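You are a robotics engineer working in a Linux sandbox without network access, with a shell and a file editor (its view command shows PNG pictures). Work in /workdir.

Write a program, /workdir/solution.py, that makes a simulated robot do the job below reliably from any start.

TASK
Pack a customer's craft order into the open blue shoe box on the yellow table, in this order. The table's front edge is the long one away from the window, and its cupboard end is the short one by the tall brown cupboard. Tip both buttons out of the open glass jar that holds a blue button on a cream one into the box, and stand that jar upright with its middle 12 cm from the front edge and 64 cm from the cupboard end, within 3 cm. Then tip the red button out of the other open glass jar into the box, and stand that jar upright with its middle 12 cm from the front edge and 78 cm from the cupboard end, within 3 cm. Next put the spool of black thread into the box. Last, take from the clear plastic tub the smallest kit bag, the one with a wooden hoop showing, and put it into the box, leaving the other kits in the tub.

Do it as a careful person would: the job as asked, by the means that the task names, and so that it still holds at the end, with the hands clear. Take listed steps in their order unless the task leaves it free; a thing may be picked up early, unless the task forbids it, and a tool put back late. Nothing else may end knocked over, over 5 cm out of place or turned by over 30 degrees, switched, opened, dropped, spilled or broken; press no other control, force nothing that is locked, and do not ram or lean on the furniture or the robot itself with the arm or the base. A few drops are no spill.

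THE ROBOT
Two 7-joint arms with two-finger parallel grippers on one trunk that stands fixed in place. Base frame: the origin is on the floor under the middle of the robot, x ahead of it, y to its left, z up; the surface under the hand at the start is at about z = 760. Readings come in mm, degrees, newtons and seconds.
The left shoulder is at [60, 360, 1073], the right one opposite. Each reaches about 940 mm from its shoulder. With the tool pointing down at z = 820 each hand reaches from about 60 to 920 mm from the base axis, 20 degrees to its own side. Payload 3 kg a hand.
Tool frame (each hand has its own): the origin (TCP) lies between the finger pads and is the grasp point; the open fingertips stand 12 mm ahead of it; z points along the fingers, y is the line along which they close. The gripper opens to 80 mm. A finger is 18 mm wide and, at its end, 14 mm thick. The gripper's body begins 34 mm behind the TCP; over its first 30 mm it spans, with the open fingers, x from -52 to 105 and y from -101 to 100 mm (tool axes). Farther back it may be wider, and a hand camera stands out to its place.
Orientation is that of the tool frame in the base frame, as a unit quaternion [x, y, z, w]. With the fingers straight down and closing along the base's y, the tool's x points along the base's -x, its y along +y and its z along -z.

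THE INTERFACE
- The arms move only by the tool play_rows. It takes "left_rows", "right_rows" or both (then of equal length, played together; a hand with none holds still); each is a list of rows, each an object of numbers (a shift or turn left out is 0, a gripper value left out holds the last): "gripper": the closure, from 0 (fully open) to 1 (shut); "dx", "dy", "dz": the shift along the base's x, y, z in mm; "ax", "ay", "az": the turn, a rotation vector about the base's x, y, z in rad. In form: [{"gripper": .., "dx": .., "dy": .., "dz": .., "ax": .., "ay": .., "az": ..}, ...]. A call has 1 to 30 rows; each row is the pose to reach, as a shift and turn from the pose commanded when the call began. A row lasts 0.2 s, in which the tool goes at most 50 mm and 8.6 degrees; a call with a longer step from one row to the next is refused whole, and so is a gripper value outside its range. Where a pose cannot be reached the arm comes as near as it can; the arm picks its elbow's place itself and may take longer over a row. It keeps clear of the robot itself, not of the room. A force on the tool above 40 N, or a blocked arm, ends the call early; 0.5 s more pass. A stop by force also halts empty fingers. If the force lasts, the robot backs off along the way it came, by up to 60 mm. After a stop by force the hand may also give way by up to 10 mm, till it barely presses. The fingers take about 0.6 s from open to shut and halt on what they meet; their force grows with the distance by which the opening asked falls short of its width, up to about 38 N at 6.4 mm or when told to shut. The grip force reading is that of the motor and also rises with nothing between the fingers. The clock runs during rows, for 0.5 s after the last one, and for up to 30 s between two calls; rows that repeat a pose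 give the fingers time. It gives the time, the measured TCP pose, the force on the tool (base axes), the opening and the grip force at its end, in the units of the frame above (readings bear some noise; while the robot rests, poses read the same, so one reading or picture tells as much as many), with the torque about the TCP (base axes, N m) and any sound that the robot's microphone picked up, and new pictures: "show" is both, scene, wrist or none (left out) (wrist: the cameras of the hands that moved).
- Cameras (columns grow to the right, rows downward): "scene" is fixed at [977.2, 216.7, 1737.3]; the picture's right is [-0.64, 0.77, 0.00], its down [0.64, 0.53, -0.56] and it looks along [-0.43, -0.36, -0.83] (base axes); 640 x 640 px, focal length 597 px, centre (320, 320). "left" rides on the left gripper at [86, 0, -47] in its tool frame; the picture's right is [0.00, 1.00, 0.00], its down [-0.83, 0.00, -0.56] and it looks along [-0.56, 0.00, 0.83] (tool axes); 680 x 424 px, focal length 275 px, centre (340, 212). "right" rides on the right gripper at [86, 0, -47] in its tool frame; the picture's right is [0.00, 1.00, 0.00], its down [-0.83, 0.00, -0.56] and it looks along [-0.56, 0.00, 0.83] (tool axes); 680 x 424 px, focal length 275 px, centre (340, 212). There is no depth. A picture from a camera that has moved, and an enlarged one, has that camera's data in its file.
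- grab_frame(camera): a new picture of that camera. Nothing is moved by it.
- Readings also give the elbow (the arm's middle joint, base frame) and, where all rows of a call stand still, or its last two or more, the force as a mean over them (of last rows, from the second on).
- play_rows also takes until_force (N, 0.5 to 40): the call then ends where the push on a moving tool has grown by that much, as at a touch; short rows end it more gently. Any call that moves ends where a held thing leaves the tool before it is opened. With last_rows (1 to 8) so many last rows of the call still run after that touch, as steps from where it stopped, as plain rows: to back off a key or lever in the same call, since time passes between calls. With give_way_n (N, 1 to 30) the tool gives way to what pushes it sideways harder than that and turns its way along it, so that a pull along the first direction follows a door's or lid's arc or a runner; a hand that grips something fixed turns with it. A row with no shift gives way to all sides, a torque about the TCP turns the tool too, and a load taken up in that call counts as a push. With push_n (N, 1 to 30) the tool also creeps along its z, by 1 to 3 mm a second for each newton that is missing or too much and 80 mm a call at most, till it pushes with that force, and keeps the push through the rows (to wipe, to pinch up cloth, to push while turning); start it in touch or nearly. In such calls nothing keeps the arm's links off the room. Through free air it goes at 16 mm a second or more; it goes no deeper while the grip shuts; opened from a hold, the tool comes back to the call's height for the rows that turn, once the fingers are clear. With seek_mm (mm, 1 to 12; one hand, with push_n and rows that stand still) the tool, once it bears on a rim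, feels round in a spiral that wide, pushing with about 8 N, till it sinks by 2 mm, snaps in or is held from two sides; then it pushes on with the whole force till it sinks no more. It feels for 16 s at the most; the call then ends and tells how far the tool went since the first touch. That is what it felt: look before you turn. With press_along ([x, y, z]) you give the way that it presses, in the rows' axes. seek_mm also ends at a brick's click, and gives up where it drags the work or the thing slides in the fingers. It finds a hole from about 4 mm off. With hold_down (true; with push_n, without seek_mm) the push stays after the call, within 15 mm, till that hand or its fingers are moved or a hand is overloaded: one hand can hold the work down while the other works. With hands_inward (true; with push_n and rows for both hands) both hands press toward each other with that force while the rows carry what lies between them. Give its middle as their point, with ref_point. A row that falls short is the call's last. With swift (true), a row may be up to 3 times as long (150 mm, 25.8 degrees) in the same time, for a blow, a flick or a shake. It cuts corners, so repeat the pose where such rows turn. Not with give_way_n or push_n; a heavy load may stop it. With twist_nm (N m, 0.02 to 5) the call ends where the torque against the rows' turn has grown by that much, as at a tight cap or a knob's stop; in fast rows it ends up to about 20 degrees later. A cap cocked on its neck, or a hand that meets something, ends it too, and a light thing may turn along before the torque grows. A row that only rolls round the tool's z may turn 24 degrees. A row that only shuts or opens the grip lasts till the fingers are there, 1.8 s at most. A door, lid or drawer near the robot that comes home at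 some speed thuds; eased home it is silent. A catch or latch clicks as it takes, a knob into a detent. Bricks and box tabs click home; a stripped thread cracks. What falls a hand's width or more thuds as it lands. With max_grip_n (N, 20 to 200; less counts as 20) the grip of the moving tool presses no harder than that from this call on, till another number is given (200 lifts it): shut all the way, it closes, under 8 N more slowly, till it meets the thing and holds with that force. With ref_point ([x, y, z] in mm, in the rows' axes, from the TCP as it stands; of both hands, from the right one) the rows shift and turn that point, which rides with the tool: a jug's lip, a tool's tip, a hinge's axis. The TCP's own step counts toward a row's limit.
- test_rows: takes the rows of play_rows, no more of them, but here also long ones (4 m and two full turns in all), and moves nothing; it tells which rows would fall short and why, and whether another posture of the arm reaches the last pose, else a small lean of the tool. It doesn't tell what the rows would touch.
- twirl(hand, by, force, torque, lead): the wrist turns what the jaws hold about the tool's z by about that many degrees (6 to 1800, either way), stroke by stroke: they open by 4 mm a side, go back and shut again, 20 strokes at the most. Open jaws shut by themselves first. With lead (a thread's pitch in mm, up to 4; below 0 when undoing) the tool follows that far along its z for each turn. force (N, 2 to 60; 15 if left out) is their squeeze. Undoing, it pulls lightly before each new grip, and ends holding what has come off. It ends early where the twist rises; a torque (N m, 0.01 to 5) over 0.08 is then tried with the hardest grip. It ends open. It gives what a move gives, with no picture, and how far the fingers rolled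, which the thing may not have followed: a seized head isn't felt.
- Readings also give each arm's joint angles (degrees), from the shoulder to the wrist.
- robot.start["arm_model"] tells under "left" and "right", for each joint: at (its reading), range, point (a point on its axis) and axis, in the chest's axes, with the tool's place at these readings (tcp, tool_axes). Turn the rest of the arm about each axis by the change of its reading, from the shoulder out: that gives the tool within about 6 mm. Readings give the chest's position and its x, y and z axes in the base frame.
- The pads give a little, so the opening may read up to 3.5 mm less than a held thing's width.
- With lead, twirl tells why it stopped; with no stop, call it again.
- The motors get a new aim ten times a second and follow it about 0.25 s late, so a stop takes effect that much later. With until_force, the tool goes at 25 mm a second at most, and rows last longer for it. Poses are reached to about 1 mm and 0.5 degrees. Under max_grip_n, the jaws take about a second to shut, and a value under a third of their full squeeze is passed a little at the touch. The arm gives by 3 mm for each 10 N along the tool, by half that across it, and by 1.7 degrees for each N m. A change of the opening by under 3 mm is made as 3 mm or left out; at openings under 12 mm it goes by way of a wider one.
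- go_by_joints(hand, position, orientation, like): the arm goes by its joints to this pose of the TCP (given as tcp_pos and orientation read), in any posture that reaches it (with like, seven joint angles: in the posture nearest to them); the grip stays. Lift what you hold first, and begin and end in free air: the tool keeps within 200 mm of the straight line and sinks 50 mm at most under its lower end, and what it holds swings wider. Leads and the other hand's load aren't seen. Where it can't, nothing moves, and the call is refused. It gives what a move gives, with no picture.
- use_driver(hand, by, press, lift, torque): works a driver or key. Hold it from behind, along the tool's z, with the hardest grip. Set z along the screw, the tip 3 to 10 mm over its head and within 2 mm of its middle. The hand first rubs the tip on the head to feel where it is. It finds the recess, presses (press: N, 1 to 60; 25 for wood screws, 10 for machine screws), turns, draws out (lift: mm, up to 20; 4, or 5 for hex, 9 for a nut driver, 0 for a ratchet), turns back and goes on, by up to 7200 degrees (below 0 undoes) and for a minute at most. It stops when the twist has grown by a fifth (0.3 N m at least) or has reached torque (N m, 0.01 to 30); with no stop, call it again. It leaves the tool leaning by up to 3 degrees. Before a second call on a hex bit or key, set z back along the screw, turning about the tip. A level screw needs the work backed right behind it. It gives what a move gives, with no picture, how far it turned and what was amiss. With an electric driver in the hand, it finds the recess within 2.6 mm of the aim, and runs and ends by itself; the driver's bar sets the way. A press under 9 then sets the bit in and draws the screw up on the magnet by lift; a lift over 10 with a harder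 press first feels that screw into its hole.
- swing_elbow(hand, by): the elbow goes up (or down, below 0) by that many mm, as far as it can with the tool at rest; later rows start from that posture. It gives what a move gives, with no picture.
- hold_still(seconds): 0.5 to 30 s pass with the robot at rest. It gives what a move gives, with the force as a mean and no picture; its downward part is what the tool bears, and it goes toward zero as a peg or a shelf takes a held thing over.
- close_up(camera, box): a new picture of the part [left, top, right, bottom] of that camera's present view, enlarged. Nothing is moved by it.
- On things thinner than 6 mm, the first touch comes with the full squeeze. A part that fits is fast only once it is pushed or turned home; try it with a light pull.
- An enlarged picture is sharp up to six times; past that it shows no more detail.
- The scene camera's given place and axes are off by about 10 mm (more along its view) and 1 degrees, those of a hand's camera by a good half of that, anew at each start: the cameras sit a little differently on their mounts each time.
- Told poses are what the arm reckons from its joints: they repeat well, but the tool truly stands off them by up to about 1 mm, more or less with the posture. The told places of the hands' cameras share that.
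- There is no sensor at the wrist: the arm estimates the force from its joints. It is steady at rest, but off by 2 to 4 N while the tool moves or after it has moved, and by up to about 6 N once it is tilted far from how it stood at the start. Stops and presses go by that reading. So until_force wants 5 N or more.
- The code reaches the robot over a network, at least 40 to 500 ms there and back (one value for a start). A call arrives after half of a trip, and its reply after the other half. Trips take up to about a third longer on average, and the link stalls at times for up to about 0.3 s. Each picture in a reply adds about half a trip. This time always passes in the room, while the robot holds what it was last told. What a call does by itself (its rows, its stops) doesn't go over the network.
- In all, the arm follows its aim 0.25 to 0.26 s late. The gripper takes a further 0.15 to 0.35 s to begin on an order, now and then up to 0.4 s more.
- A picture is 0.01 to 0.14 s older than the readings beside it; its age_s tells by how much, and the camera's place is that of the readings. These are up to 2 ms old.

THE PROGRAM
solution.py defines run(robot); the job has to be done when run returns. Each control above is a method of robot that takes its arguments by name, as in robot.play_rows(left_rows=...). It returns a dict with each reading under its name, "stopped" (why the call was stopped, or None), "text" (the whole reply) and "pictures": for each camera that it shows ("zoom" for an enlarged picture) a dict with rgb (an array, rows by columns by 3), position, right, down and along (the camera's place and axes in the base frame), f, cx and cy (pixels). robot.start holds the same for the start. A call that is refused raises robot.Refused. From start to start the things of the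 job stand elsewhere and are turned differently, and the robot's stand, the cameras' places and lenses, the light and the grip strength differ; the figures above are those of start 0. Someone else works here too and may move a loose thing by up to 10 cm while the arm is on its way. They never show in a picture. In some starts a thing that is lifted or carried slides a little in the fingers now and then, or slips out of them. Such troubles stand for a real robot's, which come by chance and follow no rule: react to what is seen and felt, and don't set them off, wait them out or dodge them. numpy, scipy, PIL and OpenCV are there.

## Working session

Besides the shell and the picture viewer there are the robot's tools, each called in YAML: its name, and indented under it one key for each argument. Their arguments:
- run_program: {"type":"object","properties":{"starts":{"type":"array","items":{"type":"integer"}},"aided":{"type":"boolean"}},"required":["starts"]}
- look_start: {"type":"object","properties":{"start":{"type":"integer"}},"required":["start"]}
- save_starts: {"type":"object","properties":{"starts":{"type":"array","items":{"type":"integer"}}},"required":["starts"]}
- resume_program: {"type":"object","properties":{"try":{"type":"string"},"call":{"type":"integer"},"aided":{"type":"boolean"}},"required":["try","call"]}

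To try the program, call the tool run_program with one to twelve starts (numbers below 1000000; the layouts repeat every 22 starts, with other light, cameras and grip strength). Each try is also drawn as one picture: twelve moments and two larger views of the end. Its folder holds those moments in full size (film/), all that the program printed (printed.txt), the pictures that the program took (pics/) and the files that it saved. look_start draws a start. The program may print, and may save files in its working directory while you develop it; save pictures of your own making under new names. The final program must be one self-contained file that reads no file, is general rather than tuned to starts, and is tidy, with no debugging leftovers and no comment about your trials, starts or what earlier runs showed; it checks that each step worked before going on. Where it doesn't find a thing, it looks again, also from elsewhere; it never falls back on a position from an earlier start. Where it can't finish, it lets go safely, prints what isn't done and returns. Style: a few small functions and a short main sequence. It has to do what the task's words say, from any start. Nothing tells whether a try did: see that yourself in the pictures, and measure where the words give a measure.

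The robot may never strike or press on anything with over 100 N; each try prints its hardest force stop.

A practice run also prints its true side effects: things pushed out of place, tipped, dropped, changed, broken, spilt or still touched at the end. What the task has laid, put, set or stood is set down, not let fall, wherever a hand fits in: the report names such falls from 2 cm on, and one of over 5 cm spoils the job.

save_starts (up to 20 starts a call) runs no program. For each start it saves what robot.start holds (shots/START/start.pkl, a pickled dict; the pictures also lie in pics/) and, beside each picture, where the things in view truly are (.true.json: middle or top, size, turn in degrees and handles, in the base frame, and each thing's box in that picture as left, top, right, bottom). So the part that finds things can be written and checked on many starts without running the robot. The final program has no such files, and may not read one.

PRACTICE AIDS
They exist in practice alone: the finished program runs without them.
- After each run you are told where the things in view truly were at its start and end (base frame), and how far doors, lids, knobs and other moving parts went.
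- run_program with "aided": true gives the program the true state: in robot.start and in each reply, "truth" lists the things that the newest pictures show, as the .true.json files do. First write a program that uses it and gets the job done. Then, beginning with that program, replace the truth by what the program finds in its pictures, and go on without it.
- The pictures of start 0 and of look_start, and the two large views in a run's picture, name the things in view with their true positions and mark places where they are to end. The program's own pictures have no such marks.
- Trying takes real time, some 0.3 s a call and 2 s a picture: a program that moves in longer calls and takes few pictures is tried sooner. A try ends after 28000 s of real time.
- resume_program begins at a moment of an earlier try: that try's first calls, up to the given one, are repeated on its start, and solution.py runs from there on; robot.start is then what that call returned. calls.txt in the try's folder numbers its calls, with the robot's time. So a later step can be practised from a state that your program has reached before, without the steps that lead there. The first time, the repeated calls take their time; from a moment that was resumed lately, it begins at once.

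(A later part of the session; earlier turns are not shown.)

```bash
cd /workdir; ls; cat p_motion.py
```

```text
aided1.py
aided2.py
aided3.py
base.py
cal_dev.py
data.py
dv.py
e1.py
e2.py
e3.py
e4.py
fix0l.npy
fix0r.npy
kin_dev.py
lib_dev.py
mont.py
mounts.pkl
p_dev.py
p_motion.py
p_see.py
pics
runs
shots
solution.py
start0
t1.py
t10.py
t2.py
t3.py
t4.py
t5.py
t6.py
t7.py
t8.py
t9.py
v
which.py
"""Packs the craft order into the shoe box. Lengths are in mm and angles in degrees, in the base frame."""
import itertools

import cv2
import numpy as np
from scipy.optimize import differential_evolution, least_squares
from scipy.spatial.transform import Rotation

TABLE = 760.0
X, Y, Z = np.eye(3)
EYE = np.array([86.0, 0.0, -47.0])
LENS = np.array([[0, -0.8277, -0.5612], [1, 0, 0], [0, -0.5612, 0.8277]])


class Trouble(Exception):
    """A step went wrong; it may be tried again after a new look."""


# ---------------------------------------------------------------- geometry

def rot(axis, angle):
    return Rotation.from_rotvec(np.radians(angle) * axis / np.linalg.norm(axis)).as_matrix()


def heading(azimuth):
    return rot(Z, azimuth)[:, 0]


def at(point, z):
    return np.array([point[0], point[1], z], float)


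def apart(a, b):
    return np.hypot(a[0] - b[0], a[1] - b[1])


def slant(azimuth, lean):
    """Tool axes leaning from straight down towards the azimuth; above 0 the camera is on the low side."""
    return rot(Z, azimuth) @ rot(Y, 180 - lean)


def view_pose(target, azimuth, lean, distance):
    """Tool pose whose camera sees the target from this distance, leaning so far from straight down."""
    axes = slant(azimuth, lean - 34)
    return np.asarray(target, float) - axes @ (distance * LENS[:, 2] + EYE), axes


def block(*spans):
    ticks = [np.linspace(a, b, int(abs(b - a) // 14) + 2) for a, b in spans]
    return np.stack(np.meshgrid(*ticks), -1).reshape(-1, 3)


def hand_points(gap):
    """The gripper, its camera and the wrist as points in the tool frame."""
    wrist = block((-50, 50), (-50, 50), (-100, -260))
    parts = [block((-22, 22), (-101, 101), (-34, -48)), block((-31, 31), (-102, 102), (-50, -100)),
             block((-52, -30), (-20, 20), (-36, -70)), block((78, 110), (-17, 17), (-50, -86)),
             block((30, 80), (-8, 8), (-75, -100)), wrist[np.hypot(wrist[:, 0], wrist[:, 1]) < 56]]
    for side in (-1, 1):
        parts.append(block((-9, 9), (side * gap / 2, side * (gap / 2 + 14)), (12, -8)))
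        parts.append(block((-10, 10), (side * gap / 2, side * (gap / 2 + 26)), (-20, -34)))
    return np.vstack(parts)


# ---------------------------------------------------------------- arms

class Linkage:
    """One arm's joints, to choose postures that stay well inside their ranges."""

    def __init__(self, start, side):
        model, chest = start["arm_model"][side], np.array(start["chest position"])
        self.zero, self.tool = np.array(model["at"]), np.array(model["tool_axes"]).T
        self.low, self.high = np.array(model["range"]).T
        self.points, self.tcp = model["point"] + chest, model["tcp"] + chest
        self.axes = model["axis"] / np.linalg.norm(model["axis"], axis=1, keepdims=True)

    def forward(self, joints):
        turn, shift, points, axes = np.eye(3)[None], np.zeros((len(joints), 3)), [], []
        for point, axis, angle in zip(self.points, self.axes, np.radians(joints - self.zero).T):
            points.append(turn @ point + shift)
            turn = turn @ Rotation.from_rotvec(np.outer(angle, axis)).as_matrix()
            axes.append(turn @ axis)
            shift = points[-1] - turn @ point
        return turn @ self.tcp + shift, turn @ self.tool, np.stack(points, 1), np.stack(axes, 1)

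    def posture(self, position, tool, near):
        """Joint angles for the pose with the elbow high, or None where it is out of reach."""
        seeds = itertools.product((-40, 0, 40), [35], (-30, 0, 30), [110], (-110, 0, 110), [60], (-160, -45, 70))
        joints = np.array([near, *seeds], float)
        for _ in range(30):
            tcp, turn, points, axes = self.forward(joints)
            miss = np.hstack([(position - tcp) / 300, Rotation.from_matrix(tool @ turn.mT).as_rotvec()])
            rates = np.concatenate([np.cross(axes, tcp[:, None] - points) / 300, axes], 2)
            step = np.degrees(rates @ np.linalg.solve(rates.mT @ rates + 1e-3 * np.eye(6), miss[..., None]))[..., 0]
            step /= np.maximum(1, np.abs(step).max(1, keepdims=True) / 25)
            joints = np.clip(joints + step, self.low + [8, 8, 8, 38, 8, 8, 8], self.high - 8)
        margin = np.minimum(joints - self.low, self.high - joints).min(1)
        merit = np.minimum(margin, 30) + points[:, 3, 2] / 8 - np.abs(joints - near).mean(1) / 4
        merit[np.linalg.norm(miss, axis=1) > 0.004] = -np.inf
        return joints[np.argmax(merit)] if np.isfinite(merit.max()) else None


class Arm:
    def __init__(self, robot, side):
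        self.robot, self.side, self.linkage = robot, side, Linkage(robot.start, side)
        self.mount = np.zeros(6)
        self.read(robot.start)

    def read(self, reply):
        self.position = np.array(reply[self.side + "_tcp_pos"])
        self.axes = Rotation.from_quat(reply[self.side + "_orientation"]).as_matrix()
        self.gap, self.joints = reply[self.side + "_finger_gap"], np.array(reply[self.side + "_joint angles"])
        return reply["stopped"]

    def reaches(self, *poses):
        return all(self.linkage.posture(*pose, self.joints) is not None for pose in poses)

    def play(self, poses, gap=None, **options):
        rows = []
        for position, axes in poses:
            change = *(position - self.position), *Rotation.from_matrix(axes @ self.axes.T).as_rotvec()
            rows.append(dict(zip(("dx", "dy", "dz", "ax", "ay", "az"), map(float, change))))
            if gap is not None:
                rows[-1]["gripper"] = 1 - gap / 80
        return self.read(self.robot.play_rows(**{self.side + "_rows": rows}, **options))

    def glide(self, *way, step=45, **options):
        """Goes straight from pose to pose; returns why it stopped early, if it did."""
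        poses = []
        for (p, a), (q, b) in itertools.pairwise([(self.position, self.axes), *way]):
            turn = Rotation.from_matrix(b @ a.T).as_rotvec()
            count = int(max(np.linalg.norm(q - p) / step, np.degrees(np.linalg.norm(turn)) / 8)) + 1
            poses += [(p + (q - p) * t, Rotation.from_rotvec(turn * t).as_matrix() @ a)
                      for t in np.arange(1, count + 1) / count]
        for first in range(0, len(poses), 30):
            if stopped := self.play(poses[first:first + 30], **options):
                return stopped

    def move(self, *way, **options):
        stopped = self.glide(*way, **options)
        position, axes = way[-1]
        off = np.degrees(Rotation.from_matrix(axes @ self.axes.T).magnitude())
        if stopped or np.linalg.norm(position - self.position) > 6 or off > 5:
            raise Trouble(stopped or f"the {self.side} hand fell short")

    def travel(self, position, axes):
        """Goes through free air into a good posture."""
        joints = self.linkage.posture(position, axes, self.joints)
        if joints is None:
            raise Trouble(f"the {self.side} hand cannot reach there")
        try:
            stopped = self.read(self.robot.go_by_joints(
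                hand=self.side, position=position.tolist(), like=joints.tolist(),
                orientation=Rotation.from_matrix(axes).as_quat().tolist()))
        except self.robot.Refused:
            return self.move((position, axes))
        if stopped:
            raise Trouble(stopped)

    def grip(self, gap):
        self.read(self.robot.play_rows(**{self.side + "_rows": [{"gripper": 1 - gap / 80}]}))

    def look(self):
        return View(self.robot.grab_frame(camera=self.side)["pictures"][self.side], self.mount)
```

```bash
cd /workdir; cat p_see.py; cat p_dev.py
```

```text
# ---------------------------------------------------------------- seeing

# Limits of yellowness, warmth and lightness (see View.tones), once the cloth has been balanced to CLOTH.
CLOTH = (0.59, 0.92, 0.0)
COLOURS = {"cloth": ((0.33, 9), (0.3, 9), (-9, 9)), "card": ((-0.14, 0.3), (0.33, 9), (-9, 9)),
           "blue": ((-9, 9), (-9, -0.15), (-1.7, 9)), "red": ((-9, -0.25), (0.45, 9), (-1.1, 9)),
           "white": ((-0.2, 0.25), (-0.25, 0.35), (-0.15, 9)), "black": ((-9, 9), (-0.3, 9), (-9, -0.95)),
           "wood": ((-0.06, 0.33), (0.33, 9), (-0.9, 9))}


class View:
    """A picture with its camera's corrected place."""

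    def __init__(self, picture, mount, balance=0.0):
        axes = np.column_stack([picture["right"], picture["down"], picture["along"]])
        self.eye = picture["position"] + axes @ mount[:3]
        self.axes = axes @ Rotation.from_rotvec(mount[3:] / 300).as_matrix()
        self.focal, self.middle = picture["f"], np.array([picture["cx"], picture["cy"]]) - 0.5
        self.rgb, self.balance, self.cues = picture["rgb"], balance, {}

    def rays(self, pixels):
        return np.column_stack([(pixels - self.middle) / self.focal, np.ones(len(pixels))]) @ self.axes.T

    def on_table(self, pixels):
        rays = self.rays(pixels)
        return self.eye + rays * (TABLE - self.eye[2]) / rays[:, 2:]

    def pixels(self, points):
        seen = (points - self.eye) @ self.axes
        return seen[..., :2] / np.maximum(seen[..., 2:], 1e-3) * self.focal + self.middle

    def tones(self):
        red, green, blue = cv2.split(np.log(cv2.GaussianBlur(self.rgb.astype(np.float32), (0, 0), 0.7) + 4))
        return np.dstack([2.2 * green - 1.2 * red - blue, red - blue, green]) - np.float32(self.balance)

    def cue(self, name):
        """For each pixel, how well it matches a colour, or how much more golden it is than its surroundings."""
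        if name not in self.cues and name == "gold":
            gold = self.tones() @ np.float32([-1.8, 0.8, 0])
            self.cues[name] = np.tanh(12 * (gold - cv2.GaussianBlur(gold, (0, 0), 4)))
        elif name not in self.cues:
            tones, (low, high) = self.tones(), np.float32(COLOURS[name]).T
            self.cues[name] = np.clip(0.5 + np.minimum(tones - low, high - tones) / 0.2, 0, 1).prod(2)
        return self.cues[name]

    def sample(self, name, points):
        return cv2.remap(self.cue(name), np.float32(self.pixels(points)), None, cv2.INTER_LINEAR,
                         borderMode=cv2.BORDER_REPLICATE)


def circles(radii, z=0, count=24):
    turns = np.linspace(0, 2 * np.pi, count, endpoint=False)
    return np.vstack([np.column_stack([r * np.cos(turns), r * np.sin(turns), np.full(count, z)]) for r in radii])


def frames(*margins):
    square = block((-35, 35), (-21, 21), (0, 0))[::2] / [35, 21, 1]
    square = np.vstack([square[np.abs(square[:, 0]) == 1] * [1, 0.9, 0], square[np.abs(square[:, 1]) == 1] * [0.9, 1, 0]])
    return np.vstack([square * [152 + margin, 92 + margin, 0] for margin in margins])


# A model lists points about a thing's middle, with the cue that speaks for (+) or against (-) it there.
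BOX = [("card", 0.7, frames(-3, -7, -15, -40)), ("blue", -0.7, frames(-3, -7, -15)),
       ("card", -0.7, frames(3, 7, 15, 40)), ("blue", 0.7, frames(3, 7, 15))]
RING = [("gold", 1, circles([28.7], count=72)), ("gold", -1, circles([23, 34], count=48))]
BUTTON = {colour: [(colour, 1, circles([6, 11], count=12)), (colour, -1, circles([17, 22], count=12)),
                   ("cloth", 0.5, circles([26, 40], count=12)), ("cloth", -0.5, circles([8], count=12))]
          for colour in ("blue", "red")}
SPOOL = [("white", 0.5, circles([7, 11], 21, 12)), ("white", -0.5, circles([17, 21], 21, 12)),
         ("black", 0.5, block((-6, 6), (-6, 6), (-12, 0))), ("black", -0.5, circles([26], -6, 16)),
         ("cloth", 0.3, circles([32], 0, 16)), ("cloth", -0.3, circles([5], 0, 8))]
HOOP = [("wood", 1, circles([55, 63], count=36)), ("wood", -1, circles([40, 47, 72], count=24))]


def agreement(views, model, poses):
    """How well the model fits the pictures at each pose (x, y, z, turn, tilt)."""
    turned = Rotation.from_euler("ZY", poses[:, 3:], degrees=True).as_matrix().mT
    return sum(weight * view.sample(cue, points @ turned + poses[:, None, :3]).mean(1)
               for cue, weight, points in model for view in views) / len(views)


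def locate(views, model, guess, spans, count=8000):
    """The pose that fits best within the spans round the guess, and its agreement."""
    low, high = np.subtract(guess, spans), np.add(guess, spans)
    poses = np.random.default_rng(0).uniform(low, high, (count, 5))
    best = differential_evolution(
        lambda poses: -agreement(views, model, poses.T), list(zip(low, high)), maxiter=60, tol=0.003, seed=0,
        init=poses[np.argsort(-agreement(views, model, poses))[:60]], recombination=0.9, mutation=(0.2, 0.9),
        polish=False, vectorized=True, updating="deferred")
    return best.x, -best.fun

# ---- dev hooks
import pickle, sys
class Spy:
    def __init__(s, robot):
        s.robot, s.start, s.Refused, s.n, s.truth, s.last = robot, robot.start, robot.Refused, 0, robot.start.get('truth'), robot.start
        pickle.dump(robot.start, open('00_start.pkl', 'wb'))
    def __getattr__(s, name):
        def call(**kw):
            s.n += 1
            f = sys._getframe(1); names = []
            while f and len(names) < 6:
                if f.f_code.co_name not in ('play', 'glide', 'move', 'travel', 'grip', 'look', 'call', '<genexpr>', '<lambda>'): names.append(f'{f.f_code.co_name}{f.f_lineno}')
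                f = f.f_back
            who = s.__dict__.get('label') or names[0]; s.label = None
            try: r = getattr(s.robot, name)(**kw)
            except s.Refused as e:
                print(f'#{s.n} {who} {name} REFUSED {e}'); raise
            if name in ('grab_frame', 'close_up'):
                cam = kw['camera']; s.truth = r.get('truth'); side = cam if cam != 'scene' else 'left'; q = s.last
                pickle.dump(dict(pic=r['pictures'][cam if name == 'grab_frame' else 'zoom'], cam=cam, p=np.array(q[side + '_tcp_pos']), R=Rotation.from_quat(q[side + '_orientation']).as_matrix(), gap=q[side + '_finger_gap'], truth=s.truth), open(f'{s.n:03d}_{who}.pkl', 'wb'))
                seen = [f"{t['name'].split()[-1]}{[int(x) for x in t['centre']]}".replace(' ', '') + (f"t{t['tilt']}" if t.get('tilt') else '') for t in s.truth or [] if 'centre' in t and any(k in t['name'] for k in ('shoe box', 'jam jar', 'coat button', 'thread spool', 'dream'))]
                seen, s.seen = [x for x in seen if x not in s.__dict__.get('seen', set())], s.__dict__.get('seen', set()) | set(seen)
                p, A = np.array(q[side + '_tcp_pos']), Rotation.from_quat(q[side + '_orientation']).as_matrix()
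                held = [f"HELD{((t['centre'] - p) @ A).round().astype(int).tolist()}".replace(' ', '') for t in s.truth or [] if any(k in t['name'] for k in ('jam jar', 'thread spool', 'dream')) and np.linalg.norm(t['centre'] - p) < 110 and q[side + '_grip_force'] > 8]
                print(f'#{s.n} {who} look {cam}', *seen, *held)
            elif name != 'test_rows':
                s.last = r; h = kw.get('hand') or ('right' if 'right_rows' in kw else 'left')
                print(f"#{s.n} {who} {name[:4]} {h[0]} t={r['time_s']} p={[round(x) for x in r[h + '_tcp_pos']]} Fz={r[h + '_contact_force'][2]} gap={r[h + '_finger_gap']}/{r[h + '_grip_force']} q={[int(x) for x in r[h + '_joint angles']]}".replace(', ', ','), (r['stopped'] or '')[:100], *[l for l in r['text'].split('\n') if 'heard' in l])
            return r
        return call
_run = run
def run(robot):
    _run(Spy(robot))
    print('\n' * 3000)
```

```bash
cd /workdir; cat aided3.py; cat t9.py; cat data.py dv.py
```

```text
def clearance(P, box, posts):
    q = np.abs((P - box[0]) @ rot(Z, box[1]))
    d = np.column_stack([q[:, 0] - 156, q[:, 1] - 96, P[:, 2] - TABLE - 116])
    gaps = [np.linalg.norm(np.maximum(d, 0), axis=1) + np.minimum(d.max(1), 0)]
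    for c, r, h in posts:
        d = np.column_stack([np.linalg.norm((P - c)[:, :2], axis=1) - r, P[:, 2] - TABLE - h])
        gaps.append(np.linalg.norm(np.maximum(d, 0), axis=1) + np.minimum(d.max(1), 0))
    return np.min(gaps)

class World:
    def update(s, truth):
        s.truth = truth
        for t in truth:
            c = np.array(t.get('centre', t.get('top')))
            if t['name'] == 'shoe box': s.box = (at(c, TABLE), t['yaw'] % 180)
            if t['name'] == 'thread spool' and c[1] < 400: s.spool = c
            if t['name'] == 'dream catcher kit': s.kit = c
            if t['name'] == 'yellow table': s.corner = c - [160, 860, 0]
    def jar(s, near):
        J = [np.array(t['centre']) for t in s.truth if t['name'] == 'tall jam jar']
        J = [j for j in J if apart(j, near) < 110]
        return min(J, key=lambda j: apart(j, near)) if J else near
W = World()
def look(arm, label, cam=None):
    arm.robot.label = label
    W.update(arm.robot.grab_frame(camera=cam or arm.side)['truth'])

def best(arm, p, options, posts, gap=80, back=70):
    H = hand_points(gap); out = []
    for cost, R in options:
        c = min(clearance(p - b * R[:, 2] + H @ R.T, W.box, posts) for b in (0, back / 2, back))
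        out.append((min(c, 20) - cost, c, cost, R))
    for _, c, cost, R in sorted(out, key=lambda o: -o[0]):
        if arm.reaches((p, R), (at(p, 950), R)):
            print('   clear', round(c), 'cost', cost); return R
    raise Trouble('no reach')

TH = 50
def tipped(roll):
    lean = min(100, np.degrees(np.arctan2(np.tan(np.radians(TH)), np.cos(np.radians(roll)))))
    return slant(-100, lean) @ rot(Z, -roll)
def pour_jar(L, k, jars, goal):
    L.grip(80)
    L.travel(*view_pose(at(jars[k], 820), -40, 28, 220)); look(L, f'jar{k}_top')
    for _ in range(3):
        jars[k] = W.jar(jars[k]); posts = [(jars[1 - k], 33, 88), (W.spool, 14, 43)]
        p = at(jars[k], 843); G = best(L, p, [(abs(a + 70) / 10, slant(a, TH)) for a in range(-110, 50, 5)], posts)
        p = p - 2 * at(G[:, 2], 0)
        L.travel(p - 75 * G[:, 2] + 70 * Z, G); look(L, f'jar{k}_high'); L.move((p - 60 * G[:, 2], G)); look(L, f'jar{k}_pre')
        if apart(W.jar(jars[k]), jars[k]) > 3: continue
        L.move((p, G), step=15); look(L, f'jar{k}_at')
        if apart(W.jar(jars[k]), jars[k]) < 3: break
        L.move((p - 60 * G[:, 2], G), step=20)
    L.grip(0)
    L.move((at(p, 990), G), step=30); look(L, f'jar{k}_lift')
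    G = slant(-100, TH)
    for _ in range(3):
        box = W.box
        p = at(box[0] - 55 * heading(box[1]), 985)
        L.move((p, G), step=35); look(L, f'jar{k}_over')
        if apart(W.box[0], box[0]) < 15: break
    L.move(*[(p, tipped(r)) for r in (30, 60, 80)]); look(L, f'jar{k}_side')
    L.move(*[(p, tipped(r)) for r in (100, 130, 160, 160, 160, 160)]); look(L, f'jar{k}_tipped')
    L.move(*[(p, tipped(r)) for r in (130, 100, 80, 60, 30, 0)]); look(L, f'jar{k}_back')
    g = at(goal, 843); G = best(L, g, [(abs(a + 80) / 10, slant(a, TH)) for a in range(-120, 50, 5)], posts)
    L.move((at(g, 985), G), (g + 14 * Z, G), step=35); look(L, f'jar{k}_goal')
    L.glide((g - 10 * Z, G), step=5, until_force=6)
    L.grip(80)
    L.move((L.position - 60 * G[:, 2], G), step=20); look(L, f'jar{k}_left')
    L.move((L.position + 80 * Z, G))
    jars[k] = goal

def spool(L, jars):
    L.travel(*view_pose(at(W.spool, 800), -30, 35, 240)); L.grip(60); look(L, 'spool_top')
    for _ in range(3):
        p = at(W.spool, 792)
        G = best(L, p, [(abs(a + 20) / 60 - t / 2, slant(a, t)) for a in range(-220, 130, 15) for t in (-16, -30)], [(j, 33, 88) for j in jars], 60)
        L.travel(p + 170 * Z, G); L.move((p + 50 * Z, G)); look(L, 'spool_pre')
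        if apart(W.spool, p) < 4: break
    L.move((p, G), step=15); look(L, 'spool_at')
    L.grip(0); L.move((at(p, 980), G), step=30)
    for _ in range(3):
        box = W.box
        e = heading(box[1]); az = box[1] + (90 if G[0, 0] > 0 else -90)
        G = rot(heading(box[1] - 90), 14) @ slant(az, -16)
        p = box[0] + 50 * e + 7 * heading(az)
        L.travel(at(p, 980), G); look(L, 'spool_over')
        if apart(W.box[0], box[0]) < 4: break
    L.move((at(p, 812), G), step=25); look(L, 'spool_in')
    L.glide((at(p, 788), G), step=5, until_force=6)
    L.grip(45)
    L.move((at(p, 980), G), step=25); look(L, 'spool_done')

def kit(R):
    R.travel(*view_pose(at(W.kit, 860), 0, 55, 270)); R.grip(42); look(R, 'kit_front2')
    def hand(a): return rot(Y, -a) @ slant(-90, 0)
    G = hand(22)
    for _ in range(3):
        k = W.kit
        def tcp(dx, z): return at(k + [dx, 6, 0], z) - 12 * G[:, 2] - 21 * G[:, 1]
        R.travel(tcp(-20, 1060), G); R.move((tcp(16, 985), G)); look(R, 'kit_pre')
        if apart(k, W.kit) < 4: break
    R.move((tcp(16, 955), G), (tcp(14, 930), G), (tcp(3, 918), G), (tcp(-5, 903), G), step=8); look(R, 'kit_at')
    R.grip(0)
    p = R.position
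    R.move((p + 50 * Z, hand(10)), (p + 160 * Z, hand(0)), step=20); look(R, 'kit_lift')
    for _ in range(3):
        box = W.box
        e = heading(box[1]); out = heading(box[1] - 90)
        G = slant(box[1] - 90, 0); p = box[0] - 120 * e
        R.move((at(p, 1065), G), step=30); look(R, 'kit_over')
        if np.linalg.norm(W.box[0] - box[0]) < 6: break
    R.move((at(p, 915), G), step=25); look(R, 'kit_in')
    way = [(at(p + 135 * np.sin(a) * e + 8 * a / 1.35 * out, 775 + 135 * np.cos(a)), slant(box[1] - 90, -14 * a / 1.35)) for a in np.linspace(0.2, 1.35, 7)]
    R.move(*way, step=25); look(R, 'kit_laid')
    R.grip(25)
    R.move((at(R.position, 960), R.axes), step=25); look(R, 'kit_done')
    R.travel(*view_pose(at(box[0], 780), 0, 5, 380)); look(R, 'kit_end')

def attempt(arm, step, *args):
    for _ in range(3):
        try: return step(arm, *args)
        except Trouble as e:
            print('TROUBLE', e)
            look(arm, 'lost'); arm.robot.hold_still(seconds=1)
            arm.glide((arm.position + 80 * Z, arm.axes)); arm.travel(*view_pose(at(arm.position, 800), -40, 25, 300)); look(arm, 'lost2')
            if arm.gap > 1: return

def run(robot):
    L, R = Arm(robot, 'left'), Arm(robot, 'right')
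    W.update(robot.start['truth'])
    jars = sorted((np.array(t['centre']) for t in W.truth if t['name'] == 'tall jam jar'), key=lambda c: c[1])
    for i, (t, az, lean) in enumerate([((560, -200, 760), 45, 25), ((560, -330, 760), -50, 15)]):
        R.move(view_pose(t, az, lean, 430)); look(R, f'surveyR{i}')
    R.move(view_pose(at(W.kit, 860), 0, 55, 270)); look(R, 'kit_front')
    R.move((np.array([450., -420, 1150]), slant(0, 0))); look(R, 'surveyR2')
    for i, (t, az, lean) in enumerate([((620, 180, 760), 35, 25), ((600, 80, 760), -65, 25)]):
        L.move(view_pose(t, az, lean, 380)); look(L, f'surveyL{i}')
    attempt(L, pour_jar, 0, jars, W.corner + [120, 640, 0])
    attempt(L, pour_jar, 1, jars, W.corner + [120, 780, 0])
    attempt(L, spool, jars)
    L.travel(*view_pose(at(W.box[0], 780), -60, 10, 330)); look(L, 'box_in')
    L.travel(np.array([500., 270, 1170]), slant(0, 0)); look(L, 'parkL')
    attempt(R, kit)
    look(L, 'endS', 'scene')
from dv import *
def calib(pics,rect):
    sift=cv2.SIFT_create(3000,contrastThreshold=0.01); F=[]
    grid=np.stack(np.meshgrid(np.arange(350,1000.),np.arange(-550,550.),[TABLE]),-1)[:,:,0]
    for p in pics:
        v=View(p,np.zeros(6)); g=cv2.cvtColor(p['rgb'],cv2.COLOR_RGB2GRAY); m=np.uint8(v.cue('cloth')>0.5)
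        if rect:
            uv=np.float32(v.pixels(grid)); k,d=sift.detectAndCompute(cv2.remap(g,uv,None,cv2.INTER_CUBIC),cv2.remap(m,uv,None,cv2.INTER_NEAREST))
            F.append((v.pixels(np.array([[x.pt[0]+350-.25,x.pt[1]-550-.25,TABLE] for x in k])),d))
        else:
            k,d=sift.detectAndCompute(g,m); F.append((np.array([x.pt for x in k])-.25,d))
    pairs=[]
    for i,j in itertools.combinations(range(len(pics)),2):
        m=np.array([(a.queryIdx,a.trainIdx) for a,b in cv2.BFMatcher().knnMatch(F[i][1],F[j][1],k=2) if a.distance<0.8*b.distance],int).reshape(-1,2)
        pairs.append((i,j,F[i][0][m[:,0]],F[j][0][m[:,1]]))
    def res(x):
        V=[View(p,x) for p in pics]
        return np.concatenate([x/20]+[(V[i].on_table(a)-V[j].on_table(b))[:,:2].ravel() for i,j,a,b in pairs])
    x=np.zeros(6)
    for sc in (5,1.5,.5): x=least_squares(res,x,loss='cauchy',f_scale=sc).x
    return x,int((np.abs(res(x))<1).sum()/2),len(res(x))//2
for run in RUNS:
    st=first(run)
    for cam,pat in (('left','surveyL|01[45]_jar0_top'),('right','surveyR|006_kit_front')):
        P=[st['pictures'][cam]]+[d['pic'] for d in shots(run,pat)]; ref=M[run,cam]*[1,1,1,300,300,300]; line=run+' '+cam[0]
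        for rect in (0,1):
            t=time.time(); x,n,N=calib(P,rect); line+=f' | {np.round(x-ref,1)} {n}/{N} {time.time()-t:.1f}s'
        print(line)
import glob, pickle, os, re, numpy as np
RUNS=['008_start2']+[f'009_start{s}' for s in (1,3,4,5,6,7,8,9)]
def shots(run, pattern=''):
    out=[]
    for f in sorted(glob.glob(f'/workdir/runs/{run}/[0-9][0-9][0-9]_*.pkl')):
        name=os.path.basename(f)[:-4]
        if re.search(pattern,name):
            d=pickle.load(open(f,'rb')); d['name']=name; d['run']=run; out.append(d)
    return out
def first(run): return pickle.load(open(f'/workdir/runs/{run}/00_start.pkl','rb'))
def things(d,name): return [t for t in d['truth'] or [] if t['name']==name]
from data import *
exec(open('/workdir/p_motion.py').read()+open('/workdir/p_see.py').read())
import time
from mont import mont
M=pickle.load(open('/workdir/mounts.pkl','rb')); BAL={}
def balance(run,cam):
    if (run,cam) not in BAL:
        t=np.vstack([View(d['pic'],np.zeros(6)).tones()[::4,::4].reshape(-1,3) for d in shots(run,'survey'+cam[0].upper())])
        BAL[run,cam]=np.median(t[(t[:,0]>0.3)&(t[:,1]>0.5)],0)-CLOTH
    return BAL[run,cam]
def view(d): return View(d['pic'],M[d['run'],d['cam']]*[1,1,1,300,300,300],balance(d['run'],d['cam']))
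def draw(v,model,pose):
    im=v.rgb.copy(); R=Rotation.from_euler('ZY',pose[3:],degrees=True).as_matrix()
    for cue,w,P in model[:1]:
        for u in v.pixels(P@R.T+pose[:3]):
            if abs(u).max()<2000: cv2.circle(im,tuple(int(x) for x in u.round()),1,(0,255,0),-1)
    return im
```

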